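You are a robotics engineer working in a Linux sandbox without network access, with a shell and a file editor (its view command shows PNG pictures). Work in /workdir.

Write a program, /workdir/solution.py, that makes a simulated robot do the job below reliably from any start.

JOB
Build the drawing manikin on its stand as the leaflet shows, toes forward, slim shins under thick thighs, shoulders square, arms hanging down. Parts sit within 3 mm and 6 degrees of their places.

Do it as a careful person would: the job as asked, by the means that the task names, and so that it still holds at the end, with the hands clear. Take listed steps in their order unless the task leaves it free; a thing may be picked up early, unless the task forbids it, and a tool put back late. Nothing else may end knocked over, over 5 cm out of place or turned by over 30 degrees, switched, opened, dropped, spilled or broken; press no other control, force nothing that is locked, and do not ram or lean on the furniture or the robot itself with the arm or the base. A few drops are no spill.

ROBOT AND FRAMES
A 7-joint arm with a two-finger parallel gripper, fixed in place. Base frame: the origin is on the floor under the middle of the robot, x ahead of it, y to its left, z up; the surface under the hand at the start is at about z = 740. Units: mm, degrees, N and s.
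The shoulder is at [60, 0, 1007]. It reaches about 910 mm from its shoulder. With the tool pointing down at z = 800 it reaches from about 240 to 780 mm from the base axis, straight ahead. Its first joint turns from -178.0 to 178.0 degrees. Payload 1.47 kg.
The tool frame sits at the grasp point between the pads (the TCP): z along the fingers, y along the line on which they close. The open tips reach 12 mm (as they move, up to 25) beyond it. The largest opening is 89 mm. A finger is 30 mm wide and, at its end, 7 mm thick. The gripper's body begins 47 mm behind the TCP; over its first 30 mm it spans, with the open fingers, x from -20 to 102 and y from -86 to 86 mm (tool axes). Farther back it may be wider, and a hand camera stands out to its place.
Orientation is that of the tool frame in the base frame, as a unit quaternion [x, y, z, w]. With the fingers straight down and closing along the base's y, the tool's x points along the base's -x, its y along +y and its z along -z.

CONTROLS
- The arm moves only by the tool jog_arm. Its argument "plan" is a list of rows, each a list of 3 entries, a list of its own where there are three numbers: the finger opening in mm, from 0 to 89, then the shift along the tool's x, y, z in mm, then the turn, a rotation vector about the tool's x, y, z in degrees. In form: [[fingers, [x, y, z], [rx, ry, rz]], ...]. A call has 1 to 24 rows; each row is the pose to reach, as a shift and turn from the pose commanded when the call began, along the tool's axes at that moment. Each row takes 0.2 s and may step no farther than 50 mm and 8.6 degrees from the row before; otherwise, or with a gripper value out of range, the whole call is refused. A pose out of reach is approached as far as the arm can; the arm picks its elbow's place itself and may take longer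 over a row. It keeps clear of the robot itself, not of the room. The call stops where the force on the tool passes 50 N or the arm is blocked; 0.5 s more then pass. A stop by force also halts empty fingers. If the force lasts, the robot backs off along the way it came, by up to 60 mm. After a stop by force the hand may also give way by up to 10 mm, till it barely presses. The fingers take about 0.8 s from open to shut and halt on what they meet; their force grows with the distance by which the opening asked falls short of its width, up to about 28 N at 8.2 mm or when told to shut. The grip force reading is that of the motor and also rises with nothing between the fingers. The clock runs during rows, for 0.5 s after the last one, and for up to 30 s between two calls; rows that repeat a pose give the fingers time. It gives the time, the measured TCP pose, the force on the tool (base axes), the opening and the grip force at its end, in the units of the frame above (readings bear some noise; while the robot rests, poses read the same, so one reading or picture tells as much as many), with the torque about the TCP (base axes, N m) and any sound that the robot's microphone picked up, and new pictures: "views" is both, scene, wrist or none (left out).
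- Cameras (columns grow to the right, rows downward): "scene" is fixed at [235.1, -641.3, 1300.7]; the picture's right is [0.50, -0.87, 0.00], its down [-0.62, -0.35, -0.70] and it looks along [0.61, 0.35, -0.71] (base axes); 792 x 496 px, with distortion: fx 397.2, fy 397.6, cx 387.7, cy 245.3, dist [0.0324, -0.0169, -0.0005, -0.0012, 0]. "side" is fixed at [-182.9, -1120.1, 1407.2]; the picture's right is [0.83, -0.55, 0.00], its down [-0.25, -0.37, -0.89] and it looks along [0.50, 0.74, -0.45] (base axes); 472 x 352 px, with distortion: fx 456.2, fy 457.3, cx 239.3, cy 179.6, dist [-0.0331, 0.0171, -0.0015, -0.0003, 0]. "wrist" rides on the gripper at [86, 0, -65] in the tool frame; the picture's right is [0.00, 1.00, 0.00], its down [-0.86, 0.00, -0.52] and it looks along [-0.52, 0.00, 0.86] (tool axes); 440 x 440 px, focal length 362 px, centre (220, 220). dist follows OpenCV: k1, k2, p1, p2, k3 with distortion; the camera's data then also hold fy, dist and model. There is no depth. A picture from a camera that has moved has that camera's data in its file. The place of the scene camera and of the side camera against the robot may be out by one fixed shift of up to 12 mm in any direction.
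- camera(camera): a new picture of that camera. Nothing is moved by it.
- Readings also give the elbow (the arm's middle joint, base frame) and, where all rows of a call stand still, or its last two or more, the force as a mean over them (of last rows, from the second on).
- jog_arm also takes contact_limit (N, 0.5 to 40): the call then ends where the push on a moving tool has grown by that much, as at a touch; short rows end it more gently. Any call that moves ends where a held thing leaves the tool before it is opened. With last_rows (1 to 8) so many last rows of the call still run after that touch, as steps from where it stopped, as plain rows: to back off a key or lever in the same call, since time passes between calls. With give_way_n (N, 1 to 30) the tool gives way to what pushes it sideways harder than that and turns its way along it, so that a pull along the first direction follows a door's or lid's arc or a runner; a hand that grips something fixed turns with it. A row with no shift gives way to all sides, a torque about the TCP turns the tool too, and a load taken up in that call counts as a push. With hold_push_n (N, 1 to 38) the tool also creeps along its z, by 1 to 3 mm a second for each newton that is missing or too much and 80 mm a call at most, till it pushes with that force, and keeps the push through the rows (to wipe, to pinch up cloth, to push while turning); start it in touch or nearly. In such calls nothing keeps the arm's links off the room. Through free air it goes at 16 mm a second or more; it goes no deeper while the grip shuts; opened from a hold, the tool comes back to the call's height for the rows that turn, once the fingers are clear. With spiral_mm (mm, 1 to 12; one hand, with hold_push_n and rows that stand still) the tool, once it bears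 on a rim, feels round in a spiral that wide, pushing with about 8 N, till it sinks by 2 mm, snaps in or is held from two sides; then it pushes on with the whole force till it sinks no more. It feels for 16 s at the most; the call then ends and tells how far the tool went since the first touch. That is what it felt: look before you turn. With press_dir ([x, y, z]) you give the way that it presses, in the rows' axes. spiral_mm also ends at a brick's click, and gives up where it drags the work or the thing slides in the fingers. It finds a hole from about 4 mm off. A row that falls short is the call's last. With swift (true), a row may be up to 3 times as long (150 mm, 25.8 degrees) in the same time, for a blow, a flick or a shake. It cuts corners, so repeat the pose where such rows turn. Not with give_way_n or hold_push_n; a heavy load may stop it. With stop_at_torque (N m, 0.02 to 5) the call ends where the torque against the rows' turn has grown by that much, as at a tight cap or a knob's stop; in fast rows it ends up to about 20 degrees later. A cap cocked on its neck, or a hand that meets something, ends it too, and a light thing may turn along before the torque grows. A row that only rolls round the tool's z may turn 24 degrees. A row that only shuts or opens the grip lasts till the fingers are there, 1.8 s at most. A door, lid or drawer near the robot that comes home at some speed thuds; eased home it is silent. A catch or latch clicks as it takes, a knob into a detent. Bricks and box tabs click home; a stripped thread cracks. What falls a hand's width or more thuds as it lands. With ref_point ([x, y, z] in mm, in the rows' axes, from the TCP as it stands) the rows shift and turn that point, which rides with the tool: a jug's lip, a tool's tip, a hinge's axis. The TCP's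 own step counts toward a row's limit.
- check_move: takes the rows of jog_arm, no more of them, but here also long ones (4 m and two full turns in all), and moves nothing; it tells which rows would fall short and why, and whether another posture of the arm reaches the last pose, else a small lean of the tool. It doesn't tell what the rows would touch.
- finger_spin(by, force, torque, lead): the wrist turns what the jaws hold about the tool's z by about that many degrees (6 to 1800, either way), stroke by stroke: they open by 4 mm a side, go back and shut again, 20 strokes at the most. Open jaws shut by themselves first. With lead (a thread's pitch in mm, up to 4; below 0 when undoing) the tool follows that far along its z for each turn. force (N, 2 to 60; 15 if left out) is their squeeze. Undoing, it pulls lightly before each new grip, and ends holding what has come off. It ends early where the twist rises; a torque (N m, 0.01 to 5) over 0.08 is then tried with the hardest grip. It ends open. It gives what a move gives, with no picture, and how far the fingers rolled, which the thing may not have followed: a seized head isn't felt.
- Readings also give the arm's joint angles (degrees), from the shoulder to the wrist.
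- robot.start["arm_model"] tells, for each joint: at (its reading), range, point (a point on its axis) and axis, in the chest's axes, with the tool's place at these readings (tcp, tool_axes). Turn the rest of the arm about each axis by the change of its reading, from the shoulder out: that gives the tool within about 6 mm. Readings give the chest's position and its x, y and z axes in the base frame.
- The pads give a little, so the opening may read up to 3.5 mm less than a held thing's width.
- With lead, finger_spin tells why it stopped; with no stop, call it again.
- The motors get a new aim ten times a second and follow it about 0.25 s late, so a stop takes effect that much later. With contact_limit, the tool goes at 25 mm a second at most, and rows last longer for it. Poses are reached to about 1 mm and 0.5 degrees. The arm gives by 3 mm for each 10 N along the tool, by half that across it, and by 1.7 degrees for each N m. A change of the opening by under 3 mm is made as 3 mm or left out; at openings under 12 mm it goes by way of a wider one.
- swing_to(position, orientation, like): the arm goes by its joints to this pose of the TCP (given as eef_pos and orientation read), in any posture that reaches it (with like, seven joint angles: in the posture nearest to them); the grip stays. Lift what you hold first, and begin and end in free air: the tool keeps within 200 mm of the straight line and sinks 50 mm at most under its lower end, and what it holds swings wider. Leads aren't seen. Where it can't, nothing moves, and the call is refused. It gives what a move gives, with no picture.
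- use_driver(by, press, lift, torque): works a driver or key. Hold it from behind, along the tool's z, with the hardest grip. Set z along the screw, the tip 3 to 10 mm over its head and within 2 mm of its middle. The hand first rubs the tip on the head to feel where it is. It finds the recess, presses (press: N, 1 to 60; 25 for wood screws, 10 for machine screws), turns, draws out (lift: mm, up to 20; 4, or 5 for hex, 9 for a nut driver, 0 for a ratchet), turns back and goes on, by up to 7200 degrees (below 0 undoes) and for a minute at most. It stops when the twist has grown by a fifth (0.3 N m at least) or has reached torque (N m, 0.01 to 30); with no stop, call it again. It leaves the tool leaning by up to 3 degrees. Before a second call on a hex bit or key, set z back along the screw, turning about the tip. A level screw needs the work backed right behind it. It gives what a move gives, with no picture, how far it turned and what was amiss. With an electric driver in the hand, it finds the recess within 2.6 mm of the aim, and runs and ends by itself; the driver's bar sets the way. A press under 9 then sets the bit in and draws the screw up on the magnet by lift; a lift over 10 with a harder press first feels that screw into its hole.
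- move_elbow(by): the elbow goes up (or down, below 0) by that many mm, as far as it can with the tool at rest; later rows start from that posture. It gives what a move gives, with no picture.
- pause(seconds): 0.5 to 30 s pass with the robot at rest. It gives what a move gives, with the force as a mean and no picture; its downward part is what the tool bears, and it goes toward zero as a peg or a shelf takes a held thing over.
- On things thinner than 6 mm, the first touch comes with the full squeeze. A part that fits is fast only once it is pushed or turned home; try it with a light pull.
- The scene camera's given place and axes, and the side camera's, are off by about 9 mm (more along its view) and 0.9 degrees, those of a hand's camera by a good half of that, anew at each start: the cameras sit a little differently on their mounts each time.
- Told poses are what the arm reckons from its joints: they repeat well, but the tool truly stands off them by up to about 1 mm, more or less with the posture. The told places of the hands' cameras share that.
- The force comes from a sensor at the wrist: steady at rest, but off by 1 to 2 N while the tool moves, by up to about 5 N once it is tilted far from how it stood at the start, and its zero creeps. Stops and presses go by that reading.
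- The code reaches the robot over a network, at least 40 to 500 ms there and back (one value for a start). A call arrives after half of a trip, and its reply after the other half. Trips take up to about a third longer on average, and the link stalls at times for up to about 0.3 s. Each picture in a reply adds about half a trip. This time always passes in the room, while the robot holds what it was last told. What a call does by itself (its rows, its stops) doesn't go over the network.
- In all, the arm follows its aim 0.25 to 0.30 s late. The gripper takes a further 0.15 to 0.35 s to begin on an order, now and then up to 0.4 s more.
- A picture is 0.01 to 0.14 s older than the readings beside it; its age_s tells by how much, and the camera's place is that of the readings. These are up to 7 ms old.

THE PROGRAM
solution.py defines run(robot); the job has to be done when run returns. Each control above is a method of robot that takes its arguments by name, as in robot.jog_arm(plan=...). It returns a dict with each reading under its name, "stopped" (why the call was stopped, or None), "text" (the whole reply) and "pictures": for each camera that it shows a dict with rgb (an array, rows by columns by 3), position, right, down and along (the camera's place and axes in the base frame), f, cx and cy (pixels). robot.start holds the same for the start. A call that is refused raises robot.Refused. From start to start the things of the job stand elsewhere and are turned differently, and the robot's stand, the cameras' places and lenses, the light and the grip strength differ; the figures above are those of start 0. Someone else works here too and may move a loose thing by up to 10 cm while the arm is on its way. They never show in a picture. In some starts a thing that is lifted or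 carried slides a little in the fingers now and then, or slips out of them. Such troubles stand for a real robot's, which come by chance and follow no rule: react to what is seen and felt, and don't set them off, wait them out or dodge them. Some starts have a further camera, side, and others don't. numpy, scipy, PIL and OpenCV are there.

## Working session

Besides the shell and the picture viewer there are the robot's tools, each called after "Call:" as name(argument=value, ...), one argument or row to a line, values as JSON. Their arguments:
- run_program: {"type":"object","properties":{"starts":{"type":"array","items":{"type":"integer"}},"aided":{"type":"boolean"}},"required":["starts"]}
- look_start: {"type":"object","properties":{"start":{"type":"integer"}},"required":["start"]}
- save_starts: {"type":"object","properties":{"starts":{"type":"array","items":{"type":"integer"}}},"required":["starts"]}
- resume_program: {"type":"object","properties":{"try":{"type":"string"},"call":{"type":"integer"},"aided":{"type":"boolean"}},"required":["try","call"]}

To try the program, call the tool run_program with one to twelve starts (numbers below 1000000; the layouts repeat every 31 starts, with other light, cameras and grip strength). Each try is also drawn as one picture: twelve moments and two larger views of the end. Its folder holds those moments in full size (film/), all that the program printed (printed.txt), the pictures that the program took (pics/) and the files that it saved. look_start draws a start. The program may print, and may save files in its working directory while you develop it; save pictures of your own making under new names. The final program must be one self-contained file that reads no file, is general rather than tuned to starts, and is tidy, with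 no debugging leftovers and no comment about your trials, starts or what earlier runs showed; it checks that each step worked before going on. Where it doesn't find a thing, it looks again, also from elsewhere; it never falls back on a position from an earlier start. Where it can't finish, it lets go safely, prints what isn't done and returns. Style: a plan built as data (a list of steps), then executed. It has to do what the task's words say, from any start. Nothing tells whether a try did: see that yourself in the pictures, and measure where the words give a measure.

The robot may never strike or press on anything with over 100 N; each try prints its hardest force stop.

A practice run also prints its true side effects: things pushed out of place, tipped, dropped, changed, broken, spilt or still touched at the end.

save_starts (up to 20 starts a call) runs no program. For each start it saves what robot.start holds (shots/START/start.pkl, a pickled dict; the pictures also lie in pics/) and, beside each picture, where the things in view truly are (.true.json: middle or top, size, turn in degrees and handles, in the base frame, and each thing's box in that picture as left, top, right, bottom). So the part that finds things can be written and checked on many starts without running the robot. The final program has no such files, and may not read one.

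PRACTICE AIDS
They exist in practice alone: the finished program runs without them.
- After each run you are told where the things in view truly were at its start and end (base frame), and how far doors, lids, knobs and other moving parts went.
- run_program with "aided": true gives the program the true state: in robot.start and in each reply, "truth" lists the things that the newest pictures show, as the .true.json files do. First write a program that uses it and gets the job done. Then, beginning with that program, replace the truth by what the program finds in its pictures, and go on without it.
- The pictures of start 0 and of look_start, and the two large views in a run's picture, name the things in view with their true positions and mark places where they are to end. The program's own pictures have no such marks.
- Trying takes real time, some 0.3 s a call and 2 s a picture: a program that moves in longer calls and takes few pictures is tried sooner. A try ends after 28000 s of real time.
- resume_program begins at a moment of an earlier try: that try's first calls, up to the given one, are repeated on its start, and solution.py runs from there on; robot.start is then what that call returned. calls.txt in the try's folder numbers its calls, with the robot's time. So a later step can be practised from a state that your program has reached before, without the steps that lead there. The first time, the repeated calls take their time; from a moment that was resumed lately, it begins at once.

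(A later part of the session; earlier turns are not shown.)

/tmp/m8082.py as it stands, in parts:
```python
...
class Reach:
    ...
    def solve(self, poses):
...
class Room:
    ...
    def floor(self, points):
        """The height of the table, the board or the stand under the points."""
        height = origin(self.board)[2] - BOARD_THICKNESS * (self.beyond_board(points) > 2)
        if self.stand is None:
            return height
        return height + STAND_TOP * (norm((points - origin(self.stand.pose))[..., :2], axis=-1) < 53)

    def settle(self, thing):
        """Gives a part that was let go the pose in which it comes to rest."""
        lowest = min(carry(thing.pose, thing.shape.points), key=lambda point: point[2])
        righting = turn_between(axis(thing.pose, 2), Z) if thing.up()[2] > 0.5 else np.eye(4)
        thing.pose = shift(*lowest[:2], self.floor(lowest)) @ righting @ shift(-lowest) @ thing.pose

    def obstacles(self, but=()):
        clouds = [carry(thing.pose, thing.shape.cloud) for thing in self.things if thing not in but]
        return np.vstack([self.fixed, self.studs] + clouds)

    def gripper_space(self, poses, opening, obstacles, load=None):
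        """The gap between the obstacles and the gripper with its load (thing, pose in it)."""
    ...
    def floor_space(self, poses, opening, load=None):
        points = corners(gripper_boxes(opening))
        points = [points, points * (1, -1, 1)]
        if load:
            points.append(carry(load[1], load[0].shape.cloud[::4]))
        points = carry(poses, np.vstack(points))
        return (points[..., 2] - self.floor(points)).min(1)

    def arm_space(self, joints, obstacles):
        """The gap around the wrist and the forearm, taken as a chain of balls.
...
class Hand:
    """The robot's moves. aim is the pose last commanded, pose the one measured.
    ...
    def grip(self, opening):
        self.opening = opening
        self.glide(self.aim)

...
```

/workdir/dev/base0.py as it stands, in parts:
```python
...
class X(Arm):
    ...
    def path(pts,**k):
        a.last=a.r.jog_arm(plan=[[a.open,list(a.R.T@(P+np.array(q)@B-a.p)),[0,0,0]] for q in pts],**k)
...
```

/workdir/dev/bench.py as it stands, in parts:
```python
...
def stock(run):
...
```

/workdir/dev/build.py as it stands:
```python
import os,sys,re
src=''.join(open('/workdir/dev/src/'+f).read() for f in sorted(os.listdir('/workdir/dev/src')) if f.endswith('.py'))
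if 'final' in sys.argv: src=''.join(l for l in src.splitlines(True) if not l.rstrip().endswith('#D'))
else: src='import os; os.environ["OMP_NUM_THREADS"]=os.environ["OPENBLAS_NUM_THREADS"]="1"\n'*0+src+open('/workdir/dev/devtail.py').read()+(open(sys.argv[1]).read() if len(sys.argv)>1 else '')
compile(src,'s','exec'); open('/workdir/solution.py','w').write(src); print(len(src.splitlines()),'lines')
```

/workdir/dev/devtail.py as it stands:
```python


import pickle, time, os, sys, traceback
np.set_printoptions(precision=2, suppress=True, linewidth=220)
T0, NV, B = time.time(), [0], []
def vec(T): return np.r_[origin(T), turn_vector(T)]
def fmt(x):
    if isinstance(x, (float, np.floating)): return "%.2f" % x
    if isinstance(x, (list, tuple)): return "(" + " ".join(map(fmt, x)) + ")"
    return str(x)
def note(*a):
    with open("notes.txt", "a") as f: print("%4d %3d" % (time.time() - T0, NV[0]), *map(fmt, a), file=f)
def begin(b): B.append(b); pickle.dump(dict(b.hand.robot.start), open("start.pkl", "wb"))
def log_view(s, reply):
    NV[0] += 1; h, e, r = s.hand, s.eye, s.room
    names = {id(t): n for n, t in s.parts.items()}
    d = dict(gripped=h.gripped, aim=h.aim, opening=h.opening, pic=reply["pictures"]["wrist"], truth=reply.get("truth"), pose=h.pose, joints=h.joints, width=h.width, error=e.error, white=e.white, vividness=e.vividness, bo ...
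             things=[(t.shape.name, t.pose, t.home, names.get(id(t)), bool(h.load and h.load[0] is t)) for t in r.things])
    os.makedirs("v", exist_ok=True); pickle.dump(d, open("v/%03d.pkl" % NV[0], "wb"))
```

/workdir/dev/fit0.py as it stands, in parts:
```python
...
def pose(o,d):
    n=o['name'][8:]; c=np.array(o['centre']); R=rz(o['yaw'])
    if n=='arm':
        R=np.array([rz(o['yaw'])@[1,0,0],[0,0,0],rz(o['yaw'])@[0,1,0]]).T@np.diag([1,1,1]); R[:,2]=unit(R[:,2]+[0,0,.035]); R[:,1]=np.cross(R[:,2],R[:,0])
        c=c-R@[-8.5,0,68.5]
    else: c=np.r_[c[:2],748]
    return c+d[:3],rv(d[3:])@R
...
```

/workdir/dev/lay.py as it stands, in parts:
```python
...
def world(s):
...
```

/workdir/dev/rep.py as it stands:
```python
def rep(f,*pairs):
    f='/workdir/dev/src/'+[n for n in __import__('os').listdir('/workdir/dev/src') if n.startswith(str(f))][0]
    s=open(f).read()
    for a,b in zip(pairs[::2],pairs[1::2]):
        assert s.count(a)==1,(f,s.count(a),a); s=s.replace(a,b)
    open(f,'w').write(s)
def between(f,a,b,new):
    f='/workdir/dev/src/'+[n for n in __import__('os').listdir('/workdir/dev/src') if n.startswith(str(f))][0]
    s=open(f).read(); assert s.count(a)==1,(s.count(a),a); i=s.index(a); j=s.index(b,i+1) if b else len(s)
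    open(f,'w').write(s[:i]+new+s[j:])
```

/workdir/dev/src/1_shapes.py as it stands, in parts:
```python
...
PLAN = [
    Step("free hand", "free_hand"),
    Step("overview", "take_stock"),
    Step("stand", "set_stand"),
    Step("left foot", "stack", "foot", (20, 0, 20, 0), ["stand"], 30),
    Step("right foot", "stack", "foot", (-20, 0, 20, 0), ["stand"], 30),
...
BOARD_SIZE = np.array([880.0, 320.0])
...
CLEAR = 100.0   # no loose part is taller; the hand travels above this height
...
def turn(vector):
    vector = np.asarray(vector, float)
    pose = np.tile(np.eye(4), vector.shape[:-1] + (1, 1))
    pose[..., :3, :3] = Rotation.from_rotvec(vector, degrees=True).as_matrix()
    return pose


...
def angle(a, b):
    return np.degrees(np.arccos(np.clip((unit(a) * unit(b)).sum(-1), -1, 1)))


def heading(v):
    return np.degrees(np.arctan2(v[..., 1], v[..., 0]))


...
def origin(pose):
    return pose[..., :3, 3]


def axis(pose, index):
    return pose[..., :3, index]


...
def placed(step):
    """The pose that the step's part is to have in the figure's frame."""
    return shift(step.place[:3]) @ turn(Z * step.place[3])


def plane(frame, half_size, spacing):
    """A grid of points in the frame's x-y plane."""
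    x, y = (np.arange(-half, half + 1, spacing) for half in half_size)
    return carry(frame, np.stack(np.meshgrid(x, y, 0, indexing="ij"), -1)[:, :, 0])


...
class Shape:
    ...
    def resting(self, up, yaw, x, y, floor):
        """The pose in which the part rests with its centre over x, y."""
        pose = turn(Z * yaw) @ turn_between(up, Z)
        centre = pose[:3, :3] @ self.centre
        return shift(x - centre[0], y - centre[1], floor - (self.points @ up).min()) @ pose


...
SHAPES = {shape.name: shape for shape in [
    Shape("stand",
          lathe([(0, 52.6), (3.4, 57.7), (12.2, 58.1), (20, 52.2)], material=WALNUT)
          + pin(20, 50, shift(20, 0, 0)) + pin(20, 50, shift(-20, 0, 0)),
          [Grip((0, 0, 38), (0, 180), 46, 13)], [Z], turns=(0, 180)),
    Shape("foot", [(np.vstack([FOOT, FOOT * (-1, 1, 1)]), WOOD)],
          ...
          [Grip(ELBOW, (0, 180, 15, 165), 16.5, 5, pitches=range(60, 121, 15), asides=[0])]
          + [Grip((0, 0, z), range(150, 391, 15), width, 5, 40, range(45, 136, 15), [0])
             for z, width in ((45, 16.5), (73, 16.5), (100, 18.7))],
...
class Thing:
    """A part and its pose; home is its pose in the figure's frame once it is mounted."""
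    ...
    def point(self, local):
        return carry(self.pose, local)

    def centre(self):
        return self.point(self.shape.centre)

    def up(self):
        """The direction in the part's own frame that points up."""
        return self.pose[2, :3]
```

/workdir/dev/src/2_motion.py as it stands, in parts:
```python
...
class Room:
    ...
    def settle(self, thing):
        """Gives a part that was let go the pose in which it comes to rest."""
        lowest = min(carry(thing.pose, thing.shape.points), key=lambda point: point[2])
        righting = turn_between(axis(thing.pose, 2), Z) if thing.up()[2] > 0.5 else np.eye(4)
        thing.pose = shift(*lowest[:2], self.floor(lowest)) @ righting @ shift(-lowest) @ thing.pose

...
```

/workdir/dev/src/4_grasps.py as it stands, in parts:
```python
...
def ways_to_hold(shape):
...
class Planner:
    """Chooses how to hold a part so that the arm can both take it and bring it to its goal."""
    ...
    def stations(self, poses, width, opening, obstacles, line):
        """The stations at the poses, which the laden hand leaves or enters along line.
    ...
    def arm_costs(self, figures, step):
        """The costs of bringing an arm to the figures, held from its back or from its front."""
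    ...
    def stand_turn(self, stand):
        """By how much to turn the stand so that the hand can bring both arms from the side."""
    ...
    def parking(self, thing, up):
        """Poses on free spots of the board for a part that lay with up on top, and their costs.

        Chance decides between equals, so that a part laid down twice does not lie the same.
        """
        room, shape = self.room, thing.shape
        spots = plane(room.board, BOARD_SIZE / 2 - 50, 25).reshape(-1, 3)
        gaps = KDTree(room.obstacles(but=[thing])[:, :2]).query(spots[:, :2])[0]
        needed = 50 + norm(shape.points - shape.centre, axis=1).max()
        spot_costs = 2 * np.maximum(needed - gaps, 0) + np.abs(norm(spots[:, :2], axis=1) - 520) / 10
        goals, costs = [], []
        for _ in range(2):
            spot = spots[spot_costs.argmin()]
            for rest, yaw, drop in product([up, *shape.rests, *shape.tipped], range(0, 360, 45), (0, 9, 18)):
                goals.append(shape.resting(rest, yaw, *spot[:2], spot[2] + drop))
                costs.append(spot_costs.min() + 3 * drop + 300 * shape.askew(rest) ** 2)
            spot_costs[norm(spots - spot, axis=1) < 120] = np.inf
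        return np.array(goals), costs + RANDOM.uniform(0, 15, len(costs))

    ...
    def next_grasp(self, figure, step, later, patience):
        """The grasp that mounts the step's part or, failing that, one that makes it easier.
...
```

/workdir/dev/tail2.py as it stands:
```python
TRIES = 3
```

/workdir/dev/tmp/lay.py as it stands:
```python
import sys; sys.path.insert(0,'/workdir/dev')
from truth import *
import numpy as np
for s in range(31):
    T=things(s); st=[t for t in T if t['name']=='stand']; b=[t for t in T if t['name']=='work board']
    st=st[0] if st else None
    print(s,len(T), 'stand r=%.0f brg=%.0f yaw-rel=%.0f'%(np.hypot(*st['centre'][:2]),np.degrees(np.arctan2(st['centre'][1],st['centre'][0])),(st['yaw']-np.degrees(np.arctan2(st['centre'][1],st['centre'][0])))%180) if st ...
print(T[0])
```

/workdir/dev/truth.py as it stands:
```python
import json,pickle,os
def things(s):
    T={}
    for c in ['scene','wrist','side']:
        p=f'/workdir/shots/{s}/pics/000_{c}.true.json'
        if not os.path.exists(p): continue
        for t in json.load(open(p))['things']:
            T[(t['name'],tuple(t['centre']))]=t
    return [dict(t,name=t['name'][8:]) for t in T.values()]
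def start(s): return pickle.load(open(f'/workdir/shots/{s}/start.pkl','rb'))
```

View /tmp/a.png

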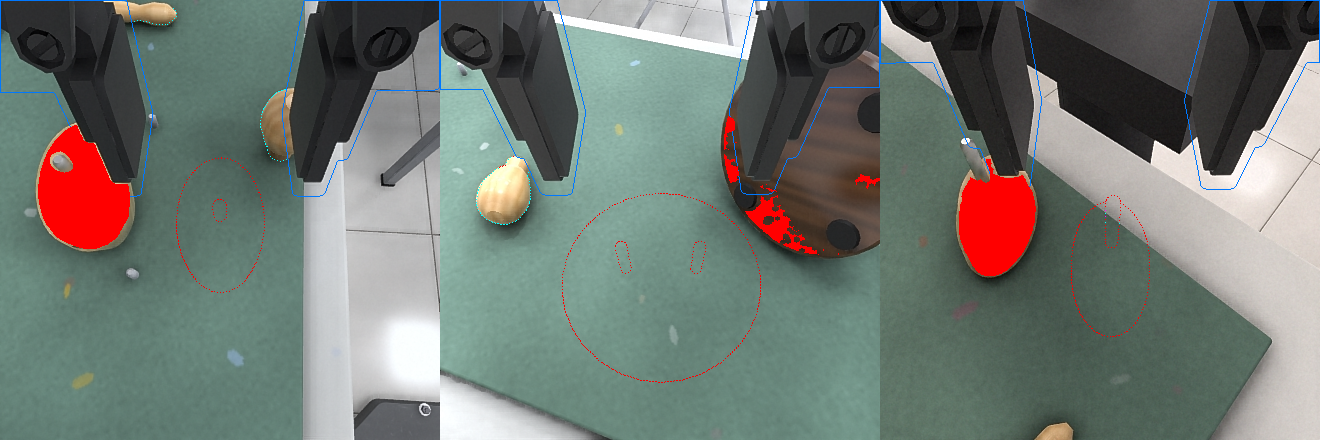

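```bash
cd /workdir/dev; export OMP_NUM_THREADS=1 OPENBLAS_NUM_THREADS=1; cat >> devtail.py <<'EOF'
_read0 = Hand._read
def _read1(self, reply):
    if reply.get("stopped"):
        with open("stops.txt", "a") as f: print("%4d %3d" % (time.time() - T0, NV[0]), np.round(reply["eef_pos"]), reply["gripper_width"], np.round(reply["ft_force"], 1), reply["stopped"], file=f)
    if "sound" in reply.get("text", "").lower() or "thud" in reply.get("text", ""):
        with open("stops.txt", "a") as f: print("%4d %3d" % (time.time() - T0, NV[0]), "SOUND", [l for l in reply["text"].splitlines() if "thud" in l or "sound" in l.lower()], file=f)
    return _read0(self, reply)
Hand._read = _read1
EOF
echo "TRIES = 4" > tail2.py; python build.py tail2.py; (python tmp/t2.py 0 1 7 13 14 19 20 > /tmp/t2a.txt 2>&1 &  python tmp/t2.py 21 25 27 28 30 11 22 > /tmp/t2b.txt 2>&1; wait); cat /tmp/t2a.txt /tmp/t2b.txt; python -c "
import sys; sys.path.insert(0,'.')
from bench import *
for r in ('031_13','031_30','031_20'): stock(r)
"
```

```text
1894 lines
 0 r=490 turn 55 rel 170 fo:72/0/0 20
 1 r=700 turn 35 rel 44 FAIL left arm  the arm is out of the hand's reach; FAIL right arm  the arm is out of the hand's reach; 22
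 7 r=447 turn 75 rel 177  21
13 r=689 turn -45 rel 49 arR[ar86/10/10]:50/6/90(6s) 25
14 r=389 turn 60 rel 175 fo:114/0/0 ar:50/10/90(9s) 21
19 r=483 turn -25 rel 6 arR[ar76/10/10]:54/6/90(6s) 23
20 r=521 turn -80 rel 19 arR[ar88/10/10]R[ar90/10/10]:142/6/90(18s) arR[ar94/6/6]:50/10/90 35
21 r=665 turn -15 rel 47 fo:178/9/0roll9(6s) arR[ar73/10/10]:54/6/90(5s) 27
25 r=422 turn 75 rel 177 hi:88/15/15 ar:50/10/90(9s) 23
27 r=440 turn -80 rel 2  22
28 r=461 turn 65 rel 176  19
30 r=552 turn -25 rel 163 fo:104/0/0 fo:199/30/30 sh:113/4/90 26
11 r=373 turn 0 rel 11  17
22 r=377 turn -50 rel 6  15
031_13 missing [] err 0.85 max 1.3 match 1.00 min 0.98 [-1.32  2.42  2.11 -0.32  0.71 -0.32] 35s
031_30 missing [] err 1.44 max 2.5 match 1.00 min 0.98 [ 4.04 -1.05 -9.49 -0.22 -0.32  0.01] 35s
031_20 missing [] err 0.73 max 1.0 match 0.99 min 0.95 [-0.58 -2.03  6.49  0.4   0.55 -0.01] 34s
```

```bash
cd /workdir/dev; export OMP_NUM_THREADS=1 OPENBLAS_NUM_THREADS=1; cat > tmp/t10.py <<'EOF'
import sys; sys.path.insert(0,'/workdir/dev')
from lay import *
S=SHAPES['arm']; print(S.rests, [ (S.points@r).min() for r in S.rests])
for s in map(int,sys.argv[1:]):
    st,room,hand,eye=world(s); pl=Planner(room)
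    for t in [t for t in room.things if t.shape is S]:
        ob=room.obstacles(but=[t]); R=[]
        for w in ways_to_hold(S):
            P=t.pose@w.holds; ok=room.floor_space(P,w.grip.width)>=1.8
            if ok.any():
                for p,stn,d in zip(P[ok],pl.stations(P[ok],w.grip.width,w.opening,ob,CLEAR*Z),np.array(w.grip.directions)[ok]):
                    if stn.cost<np.inf: R.append((round(w.cost+stn.cost),int(w.grip.point[2]),int(d),round(angle(w.holds[0,:3,2],-Z)),round(angle(axis(p,2),-Z)),w.opening))
        print(s,t.centre().round(),round(norm(t.centre()[:2])),t.up(),len(R),sorted(R)[:5])
EOF
python tmp/t10.py 1 20 13 21
```

```text
[array([0.1 , 0.99, 0.03]), array([-0.1 , -0.99,  0.03])] [np.float64(-6.787863619750283), np.float64(-6.787863619750284)]
1 [275. 562. 758.] 626 [0.1  0.99 0.03] 38 [(17, 73, 180, 90, 6, 26.5), (21, 73, 180, 90, 6, 26.5), (23, 73, 165, 90, 10, 26.5), (29, 73, 165, 90, 10, 26.5), (55, 100, 180, 90, 6, 28.7)]
1 [826.  -3. 758.] 826 [-0.1  -0.99  0.03] 0 []
20 [195. 736. 758.] 762 [0.1  0.99 0.03] 4 [(65, 45, 180, 90, 6, 26.5), (100, 100, 180, 105, 17, 28.7), (110, 45, 180, 90, 6, 21.0), (145, 100, 180, 105, 17, 23.2)]
20 [741. 166. 758.] 760 [-0.1  -0.99  0.03] 16 [(60, 100, 345, 90, 10, 28.7), (62, 100, 345, 90, 10, 28.7), (63, 45, 360, 90, 6, 26.5), (63, 73, 345, 90, 10, 26.5), (65, 45, 360, 90, 6, 26.5)]
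13 [226. 701. 758.] 737 [0.1  0.99 0.03] 18 [(17, 73, 180, 90, 6, 26.5), (21, 73, 180, 90, 6, 26.5), (57, 73, 180, 90, 6, 26.5), (57, 73, 180, 90, 6, 26.5), (61, 73, 180, 90, 6, 26.5)]
13 [781. 138. 758.] 793 [-0.1  -0.99  0.03] 6 [(63, 73, 345, 90, 10, 26.5), (66, 45, 345, 90, 10, 26.5), (69, 73, 345, 90, 10, 26.5), (108, 73, 345, 90, 10, 21.0), (111, 45, 345, 90, 10, 21.0)]
21 [214. 637. 758.] 672 [0.1  0.99 0.03] 34 [(17, 73, 180, 90, 6, 26.5), (21, 73, 180, 90, 6, 26.5), (23, 73, 165, 90, 10, 26.5), (29, 73, 165, 90, 10, 26.5), (55, 100, 180, 90, 6, 28.7)]
21 [773.  79. 758.] 777 [-0.1  -0.99  0.03] 8 [(63, 73, 345, 90, 10, 26.5), (66, 45, 345, 90, 10, 26.5), (69, 73, 345, 90, 10, 26.5), (100, 100, 360, 105, 17, 28.7), (108, 73, 345, 90, 10, 21.0)]
```

```bash
cd /workdir/dev; export OMP_NUM_THREADS=1 OPENBLAS_NUM_THREADS=1; cat > tmp/e1.py <<'EOF'
import sys; sys.path.insert(0,'/workdir/dev')
from rep import *
rep(1,'''width, 5, 40, range(45, 136, 15), [0])''','''width, 5, 40, range(45, 136, 15))''')
EOF
python tmp/e1.py; python tmp/t10.py 1 20; (python tmp/t2.py 1 13 20 > /tmp/t2a.txt 2>&1 &  python tmp/t2.py 21 25 14 19 > /tmp/t2b.txt 2>&1; wait); cat /tmp/t2a.txt /tmp/t2b.txt
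```

```text
[array([0.1 , 0.99, 0.03]), array([-0.1 , -0.99,  0.03])] [np.float64(-6.787863619750283), np.float64(-6.787863619750284)]
1 [275. 562. 758.] 626 [0.1  0.99 0.03] 126 [(17, 73, 180, 90, 6, 26.5), (21, 73, 180, 90, 6, 26.5), (23, 73, 165, 90, 10, 26.5), (29, 73, 165, 90, 10, 26.5), (55, 100, 180, 90, 6, 28.7)]
1 [826.  -3. 758.] 826 [-0.1  -0.99  0.03] 14 [(77, 45, 345, 90, 10, 26.5), (78, 73, 345, 105, 19, 26.5), (82, 73, 360, 120, 32, 26.5), (88, 100, 360, 135, 47, 28.7), (91, 100, 345, 120, 33, 28.7)]
20 [195. 736. 758.] 762 [0.1  0.99 0.03] 32 [(65, 45, 180, 90, 6, 26.5), (70, 100, 180, 105, 17, 28.7), (71, 100, 180, 105, 17, 28.7), (72, 45, 180, 90, 6, 26.5), (73, 73, 180, 105, 17, 26.5)]
20 [741. 166. 758.] 760 [-0.1  -0.99  0.03] 72 [(60, 100, 345, 90, 10, 28.7), (62, 100, 345, 90, 10, 28.7), (63, 45, 360, 90, 6, 26.5), (63, 73, 345, 90, 10, 26.5), (65, 45, 360, 90, 6, 26.5)]
 1 r=700 turn 35 rel 44 arR[ar90/10/10]:50/6/90(5s) 29
13 r=689 turn -45 rel 49 arR[ar87/10/10]:50/6/90(8s) 28
20 r=521 turn -80 rel 19 arR[ar88/6/6]:142/6/90(21s) arR[ar92/6/6]:50/10/90(7s) 43
21 r=665 turn -15 rel 47 fo:178/9/0roll9(6s) arR[ar73/10/10]:54/6/90(8s) 32
25 r=422 turn 75 rel 177 hi:88/15/15 ar:50/10/90(11s) 26
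14 r=389 turn 60 rel 175 fo:114/0/0 ar:50/10/90(10s) 24
19 r=483 turn -25 rel 6 arR[ar74/10/10]:54/6/90(8s) 26
```

```bash
cd /workdir/dev; export OMP_NUM_THREADS=1 OPENBLAS_NUM_THREADS=1; cat > tmp/t11.py <<'EOF'
import sys; sys.path.insert(0,'/workdir/dev')
from lay import *
S=SHAPES['arm']
st,room,hand,eye=world(20); pl=Planner(room); stand=[t for t in room.things if t.shape.name=='stand'][0]; p0=stand.pose
turns=np.arange(-100,101,10); F=p0@turn(np.outer(turns,Z))
l,r=(pl.arm_costs(F,s) for s in PLAN[13:15]); print(turns); print((l+r[::-1]).round())
for d in (-80,70):
    stand.pose=p0@turn(Z*d)
    if axis(stand.pose,1)@origin(stand.pose)<0: stand.pose=stand.pose@turn(Z*180)
    room.things=[stand]+[Thing(SHAPES[q.part],stand.pose@placed(q)) for q in PLAN[3:13]]; ob=room.obstacles()
    for step in PLAN[13:15]:
      for w in ways_to_hold(S):
        if len(w.holds)>4 and w.grip.point[2]==73 and abs(w.holds[0,2,2])<.01 and abs(w.holds[0,2,3]-73)<.1 and w.opening>25:
            g=stand.pose@placed(step); P=g@w.holds
            c=[s.cost for s in pl.stations(P,16.5,21,ob,axis(g,0)*59)]; gs=room.gripper_space(P,21,ob)
            print(d,step.name,w.cost,[(a,round(x),round(y,1)) for a,x,y in zip(w.grip.directions,c,gs) if x<999])
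EOF
python tmp/t11.py
```

```text
[-100  -90  -80  -70  -60  -50  -40  -30  -20  -10    0   10   20   30   40   50   60   70   80   90  100]
[[  7.  56.  56. 104. 152. 200. 200. 200. 200. 200. 200. 200. 200. 200. 200. 152. 104. 104.  56.   7.   7.]
 [ 56.   7.   7.   7.   9.  56.  57. 104. 108. 154. 155. 110. 105.  59.  56.  11.   7.   7.   7.  56.  56.]]
-80 left arm 40 [(150, 20, np.float64(1.6)), (165, 36, np.float64(-0.5)), (180, 44, np.float64(-1.0)), (360, 42, np.float64(-0.8)), (375, 36, np.float64(-0.5)), (390, 20, np.float64(1.6))]
-80 left arm 47.5 [(150, 19, np.float64(1.8)), (165, 27, np.float64(0.3)), (180, 44, np.float64(-1.0)), (360, 32, np.float64(-0.2)), (375, 27, np.float64(0.3)), (390, 19, np.float64(1.8))]
-80 left arm 56.25 [(150, 17, np.float64(2.4)), (165, 26, np.float64(0.4)), (180, 32, np.float64(-0.2)), (360, 32, np.float64(-0.2)), (375, 26, np.float64(0.4)), (390, 17, np.float64(2.4))]
-80 right arm 40 [(165, 36, np.float64(-0.5)), (180, 45, np.float64(-1.0)), (360, 53, np.float64(-1.3))]
-80 right arm 47.5 [(165, 27, np.float64(0.3)), (180, 45, np.float64(-1.0)), (360, 36, np.float64(-0.5))]
-80 right arm 56.25 [(165, 26, np.float64(0.4)), (180, 32, np.float64(-0.2)), (195, 72, np.float64(-1.8)), (360, 32, np.float64(-0.2))]
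70 left arm 40 [(360, 42, np.float64(-0.8)), (375, 36, np.float64(-0.5))]
70 left arm 47.5 [(360, 32, np.float64(-0.2)), (375, 27, np.float64(0.3))]
70 left arm 56.25 [(195, 72, np.float64(-1.8)), (360, 32, np.float64(-0.2)), (375, 26, np.float64(0.4))]
70 right arm 40 [(150, 20, np.float64(1.6)), (165, 36, np.float64(-0.5)), (180, 45, np.float64(-1.0)), (360, 53, np.float64(-1.3)), (375, 36, np.float64(-0.5)), (390, 20, np.float64(1.6))]
70 right arm 47.5 [(150, 19, np.float64(1.8)), (165, 27, np.float64(0.3)), (180, 45, np.float64(-1.0)), (360, 36, np.float64(-0.5)), (375, 27, np.float64(0.3)), (390, 19, np.float64(1.8))]
70 right arm 56.25 [(150, 17, np.float64(2.4)), (165, 26, np.float64(0.4)), (180, 32, np.float64(-0.2)), (195, 72, np.float64(-1.8)), (360, 32, np.float64(-0.2)), (375, 26, np.float64(0.4)), (390, 17, np.float64(2.4))]
```

```bash
cd /workdir/dev; export OMP_NUM_THREADS=1 OPENBLAS_NUM_THREADS=1; cat > tmp/t8.py <<'EOF'
import sys; sys.path.insert(0,'/workdir/dev')
from lay import *
s=int(sys.argv[1])
st,room,hand,eye=world(s); pl=Planner(room); stand=[t for t in room.things if t.shape.name=='stand'][0]; stand.home=np.eye(4)
d=pl.stand_turn(stand); stand.pose=stand.pose@turn(Z*d)
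if axis(stand.pose,1)@origin(stand.pose)<0: stand.pose=stand.pose@turn(Z*180)
for q in PLAN[3:13]:
    t=[t for t in room.things if t.home is None and t.shape.name==q.part][0]; t.home=placed(q); t.pose=stand.pose@t.home
for i,p in list(enumerate(PLAN))[13:15]:
  for pat in (130,250):
    t0=time.time(); g,direct=pl.next_grasp(stand.pose,p,PLAN[i+1:],pat)
    k=[np.allclose(h,g.hold) for h in g.way.holds].index(True)
    print(p.name,direct,g.thing.centre().round(),g.thing.up(),'cost',round(g.cost),'way',g.way.cost,g.way.grip.point,g.way.grip.directions[k],'pick',round(g.pick.cost),g.pick.laden.round(),'place',round(g.place.cost),g.place.laden.round(),round(time.time()-t0))
    g.thing.pose=g.goal
    if direct: g.thing.home=1; break
    room.settle(g.thing)
EOF
python tmp/t8.py 20; python tmp/t8.py 25
```

```text
left arm False [741. 166. 758.] [-0.1  -0.99  0.03] cost 87 way 56.25 (0, 0, 100) 345 pick 6 [ 17.  54.   0.  52.  -8.  69. -24.] place 6 [41. 49.  0. 58. -1. 83. 92.] 6
left arm False [531. 428. 758.] [-0.1  -0.99  0.03] cost 85 way 47.5 (0, 0, 100) 360 pick 8 [41. 32.  0. 89. -2. 54. 93.] place 7 [40. 36.  0. 83.  3. 56. 44.] 5
right arm False [195. 736. 758.] [0.1  0.99 0.03] cost 93 way 65.25 (0, 0, 45) 180 pick 7 [80. 54.  0. 52.  4. 70. 35.] place 7 [ 78.  40.   0.  73.   1.  72. -97.] 4
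right arm True [146. 613. 758.] [0.1  0.99 0.03] cost 50 way 16.25 [ 0.  0. 73.] 165 pick 7 [ 81.  26.   0.  99.   3.  45. -95.] place 26 [ 82.  54.   0.  67. -73. 116. 125.] 1
left arm True [657.  52. 758.] [-0.1  -0.99  0.03] cost 50 way 7.500000000000001 [ 0.  0. 73.] 0 pick 10 [  3.  31.   0.  88.   6.  63. -45.] place 32 [  32.   30.    0.  107.   72.  106. -140.] 1
right arm True [ 98. 610. 758.] [0.1  0.99 0.03] cost 50 way 16.25 [ 0.  0. 73.] 165 pick 7 [90. 36.  0. 80. -8. 70. 48.] place 26 [  12.   -7.    0.  156.   64.  104. -153.] 1
```

```bash
cd /workdir/dev; export OMP_NUM_THREADS=1 OPENBLAS_NUM_THREADS=1; cat > tmp/e1.py <<'EOF'
import sys; sys.path.insert(0,'/workdir/dev')
from rep import *
rep(4,'''        needed = 50 + norm(shape.points - shape.centre, axis=1).max()
''','''        gaps = np.minimum(gaps, norm(spots - origin(room.stand.pose), axis=1) - 110)
        needed = 50 + norm(shape.points - shape.centre, axis=1).max()
''')
EOF
python tmp/e1.py; sed -i 's/pl=Planner(room); stand=\[/pl=Planner(room); stand=room.stand=[/' tmp/t8.py tmp/t2.py; (python tmp/t2.py $(seq 0 15) > /tmp/t2a.txt 2>&1 &  python tmp/t2.py $(seq 16 30) > /tmp/t2b.txt 2>&1; wait); cat /tmp/t2a.txt /tmp/t2b.txt
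```

```text
 0 r=490 turn 55 rel 170 fo:72/0/0 23
 1 r=700 turn 35 rel 44 arR[ar91/10/10]:50/6/90(6s) 29
 2 r=625 turn 0 rel 144  21
 3 r=526 turn -40 rel 19 ar:54/6/90(9s) 23
 4 r=525 turn 50 rel 159  21
 5 r=588 turn 25 rel 35  17
 6 r=582 turn -30 rel 33  16
 7 r=447 turn 75 rel 177 ar:54/6/90(10s) 23
 8 r=518 turn 20 rel 164 fo:111/0/0 18
 9 r=538 turn -15 rel 163  14
10 r=621 turn -10 rel 149 fo:123/0/0 19
11 r=373 turn 0 rel 11  20
12 r=626 turn 25 rel 145  20
13 r=689 turn -45 rel 49 arR[ar151/10/10]:50/6/90(8s) 27
14 r=389 turn 60 rel 175 fo:114/0/0 ar:50/10/90(8s) 23
15 r=629 turn -50 rel 43  16
16 r=533 turn -60 rel 22 FAIL left arm R[ar141/10/10]R[ar143/10/10]R[ar142/10/10] loop; FAIL right arm R[ar30/6/6]R[ar30/6/6]R[ar29/6/6] loop; 52
17 r=552 turn 10 rel 24 fo:76/0/0 18
18 r=401 turn 0 rel 12  20
19 r=483 turn -25 rel 6 ar:50/10/90(10s) arR[ar73/10/10]:54/6/90(9s) 30
20 r=521 turn -80 rel 19 arR[ar127/6/6]:54/6/90(13s) arR[ar92/6/6]:50/10/90(6s) 34
21 r=665 turn -15 rel 47 fo:178/9/0roll9(6s) arR[ar110/10/10]:54/6/90(8s) 29
22 r=377 turn -50 rel 6  12
23 r=541 turn 25 rel 167 fo:111/0/0 16
24 r=533 turn 0 rel 171  19
25 r=422 turn 75 rel 177 hi:88/15/15 ar:50/10/90(8s) 22
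26 r=421 turn -20 rel 7 fo:66/0/0 ar:50/10/90(9s) 26
27 r=440 turn -80 rel 2 ar:50/10/90(10s) 25
28 r=461 turn 65 rel 176  19
29 r=579 turn 20 rel 32  16
30 r=552 turn -25 rel 163 fo:104/0/0 fo:199/30/30 sh:113/4/90 26
```

```bash
cd /workdir/dev; export OMP_NUM_THREADS=1 OPENBLAS_NUM_THREADS=1; sed -i 's/world(20)/world(int(sys.argv[1]))/; s/for d in (-80,70)/for d in map(int,sys.argv[2:])/; s/round(y,1)/float(round(y,1))/; s/ and w.opening>25:/ and w.opening>25 and w.cost==47.5:/' tmp/t11.py; python tmp/t11.py 16 -60; python tmp/t8.py 16
```

```text
[-100  -90  -80  -70  -60  -50  -40  -30  -20  -10    0   10   20   30   40   50   60   70   80   90  100]
[[  7.   7.  56.  56. 104. 152. 152. 200. 200. 200. 200. 200. 200. 200. 200. 200. 200. 152. 104.  56.  56.]
 [104.  56.  56.   7.   7.   7.  10.  56.  58. 105. 110. 119. 123. 107.  65.  56.  56.   8.   7.   7.  56.]]
-60 left arm 47.5 [(150, 19, 1.8), (165, 27, 0.3), (180, 44, -1.0), (360, 32, -0.2), (375, 27, 0.3), (390, 19, 1.8)]
-60 right arm 47.5 [(165, 27, 0.3), (180, 45, -1.0)]
left arm False [753.  54. 758.] [-0.1  -0.99  0.03] cost 141 way 56.25 (0, 0, 100) 345 pick 6 [  8.  49.   0.  61.  -7.  63. -34.] place 6 [ 22.   9.   0. 120.  -5.  60.  76.] 4
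left arm True [467. 172. 758.] [-0.1  -0.99  0.03] cost 50 way 7.500000000000001 [ 0.  0. 73.] 0 pick 10 [ 23.  -3.   0. 137.   0.  40.  74.] place 32 [ 85.   9.   0. 138. -73. 101. 148.] 1
right arm True [197. 616. 758.] [0.1  0.99 0.03] cost 50 way 16.25 [ 0.  0. 73.] 165 pick 7 [81. 40.  0. 75. -9. 70. 39.] place 26 [ 77.  52.   0.  71. -74. 113. 126.] 1
```

```bash
cd /workdir/dev; export OMP_NUM_THREADS=1 OPENBLAS_NUM_THREADS=1; sed -i 's/                g.thing.pose=g.goal$/                g.thing.pose=g.goal; direct or room.settle(g.thing); os.environ.get("V") and p.part=="arm" and print(direct,g.thing.centre().round(),g.thing.up(),heading(axis(g.goal,2)),g.way.grip.point,g.place.laden.round(),origin(stand.pose))/' tmp/t2.py; V=1 python tmp/t2.py 16 16
```

```text
False [467. 172. 758.] [-0.1  -0.99  0.03] -140.62500000000003 (0, 0, 100) [ 18.   1.   0. 130.  10.  54. 152.] [393. 361. 749.]
False [467. 172. 758.] [-0.1  -0.99  0.03] -140.62500000000003 (0, 0, 100) [ 18.   1.   0. 130.  10.  54. 152.] [393. 361. 749.]
False [467. 172. 758.] [-0.1  -0.99  0.03] 84.37499999999999 (0, 0, 100) [ 27.  -2.   0. 137.  -6.  36. -53.] [393. 361. 749.]
False [150. 492. 758.] [-0.1  -0.99  0.03] -140.62500000000003 [ 0.  0. 73.] [  81.   16.    0.  111.   -4.   58. -137.] [393. 361. 749.]
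False [150. 492. 749.] [-0.1  -0.99  0.03] 39.374999999999964 [ 0.  0. 73.] [ 79.   8.   0. 124.   5.  43.  36.] [393. 361. 749.]
16 r=533 turn -60 rel 22 FAIL left arm R[ar141/10/10]R[ar143/10/10]R[ar142/10/10] loop; FAIL right arm R[ar30/6/6]R[ar30/6/6] the arm is out of the hand's reach; 45
False [609. 313. 758.] [-0.1  -0.99  0.03] -95.62500000000003 (0, 0, 100) [ 26.  43.   0.  68.   4.  78. 121.] [393. 361. 749.]
True [376. 324. 985.] [0. 0. 1.] 0.0 [ 0.  0. 73.] [ 85.   9.   0. 138. -73. 101. 148.] [393. 361. 749.]
True [410. 398. 985.] [0. 0. 1.] 0.0 [ 0.  0. 73.] [ 77.  52.   0.  71. -74. 113. 126.] [393. 361. 749.]
16 r=533 turn -60 rel 22 arR[ar145/10/10]:54/6/90(11s) 26
```

```bash
cd /workdir/dev; export OMP_NUM_THREADS=1 OPENBLAS_NUM_THREADS=1; cat > tmp/t12.py <<'EOF'
import sys; sys.path.insert(0,'/workdir/dev')
from lay import *
S=SHAPES['arm']
st,room,hand,eye=world(16); pl=Planner(room); stand=room.stand=[t for t in room.things if t.shape.name=='stand'][0]; stand.home=np.eye(4)
stand.pose=stand.pose@turn(Z*-60)
for q in PLAN[3:13]:
    t=[t for t in room.things if t.home is None and t.shape.name==q.part][0]; t.home=placed(q); t.pose=stand.pose@t.home
t=[t for t in room.things if t.shape is S and t.up()[1]<0][0]; ob=room.obstacles(but=[t])
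print(room.studs[::8].round())
for yaw in range(0,360,45):
    t.pose=S.resting(S.rests[1],yaw,467,172,749); out=[]
    for w in ways_to_hold(S):
        if len(w.holds)==4 and abs(w.holds[0,2,2])<.01 and w.opening>25:
            P=t.pose@w.holds; out.append([round(s.cost,0) for s in pl.stations(P,16.5,w.opening,ob,CLEAR*Z)]); 
    P=P[:1]; J=room.reach.solve(P); print(round(heading(axis(t.pose,2))),np.array(out)[:,[0,2]].ravel(),room.gripper_space(P,26.5,ob),room.floor_space(P,16.5),J.round(),room.arm_space(np.nan_to_num(J),ob))
EOF
python tmp/t12.py
```

```text
[[366. 519. 760.]
 [281. 435. 760.]
 [662. 221. 760.]
 [576. 136. 760.]
 [732. 150. 760.]
 [647.  65. 760.]]
84 [57. inf 10. inf  5. inf] [53.75] [5.15] [[ 21.  16.   0. 131.   6.  38. -69.]] [118.11]
129 [57. inf 10. inf  5. inf] [81.26] [5.15] [[  22.   17.    0.  128.   -0.   41. -107.]] [119.3]
174 [57. inf 10. inf  5. inf] [86.18] [5.15] [[  24.   17.    0.  129.   -7.   38. -145.]] [103.1]
-141 [inf inf inf inf inf inf] [72.11] [5.15] [[nan nan nan nan nan nan nan]] [137.94]
-96 [57. inf 10. inf  5. inf] [71.64] [5.15] [[ 24.  12.   0. 138. -10.  26. 129.]] [95.98]
-51 [57. inf 10. inf  5. inf] [86.27] [5.15] [[ 23.  11.   0. 141.   0.  22.  74.]] [95.61]
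-6 [57. inf 10. inf  5. inf] [70.9] [5.15] [[ 22.  12.   0. 139.  10.  25.  19.]] [99.14]
39 [57. inf 10. inf  5. inf] [67.63] [5.15] [[ 21.  13.   0. 135.  11.  32. -28.]] [109.94]
```

```bash
cd /workdir/dev; export OMP_NUM_THREADS=1 OPENBLAS_NUM_THREADS=1; cat > tmp/e1.py <<'EOF'
import sys; sys.path.insert(0,'/workdir/dev')
from rep import *
between(4,'''        spots = plane(room.board, BOARD_SIZE / 2 - 50, 25)''','''        goals, costs = [], []''','''        radius = norm(shape.points - shape.centre, axis=1).max()
        spots = plane(room.board, BOARD_SIZE / 2 - radius - 10, 25).reshape(-1, 3)
        gaps = KDTree(room.obstacles()[:, :2]).query(spots[:, :2])[0]
        gaps = np.minimum(gaps, norm(spots - origin(room.stand.pose), axis=1) - 110)
        spot_costs = 2 * np.maximum(radius + 50 - gaps, 0) + np.abs(norm(spots[:, :2], axis=1) - 520) / 10
''')
rep(2,'self.floor(lowest))','self.floor(thing.centre()))')
EOF
python tmp/e1.py; (python tmp/t2.py 16 16 1 13 > /tmp/t2a.txt 2>&1 &  python tmp/t2.py 19 20 21 16 > /tmp/t2b.txt 2>&1; wait); cat /tmp/t2a.txt /tmp/t2b.txt;  python build.py tail2.py
```

```text
16 r=533 turn -60 rel 22 arR[ar153/10/10]R[ar155/10/10]:54/6/90(13s) 28
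16 r=533 turn -60 rel 22 arR[ar152/10/10]:54/6/90(10s) 22
 1 r=700 turn 35 rel 44 arR[ar138/10/10]:50/6/90(7s) 25
13 r=689 turn -45 rel 49 arR[ar165/10/10]:50/6/90(8s) 26
19 r=483 turn -25 rel 6 arR[ar73/10/10]:54/6/90(7s) 24
20 r=521 turn -80 rel 19 arR[ar131/6/6]:54/6/90(13s) arR[ar142/6/6]:54/6/90(8s) 36
21 r=665 turn -15 rel 47 fo:178/9/0roll9(6s) arR[ar158/10/10]:54/6/90(8s) 30
16 r=533 turn -60 rel 22 arR[ar151/10/10]:54/6/90(8s) 22
1895 lines
```

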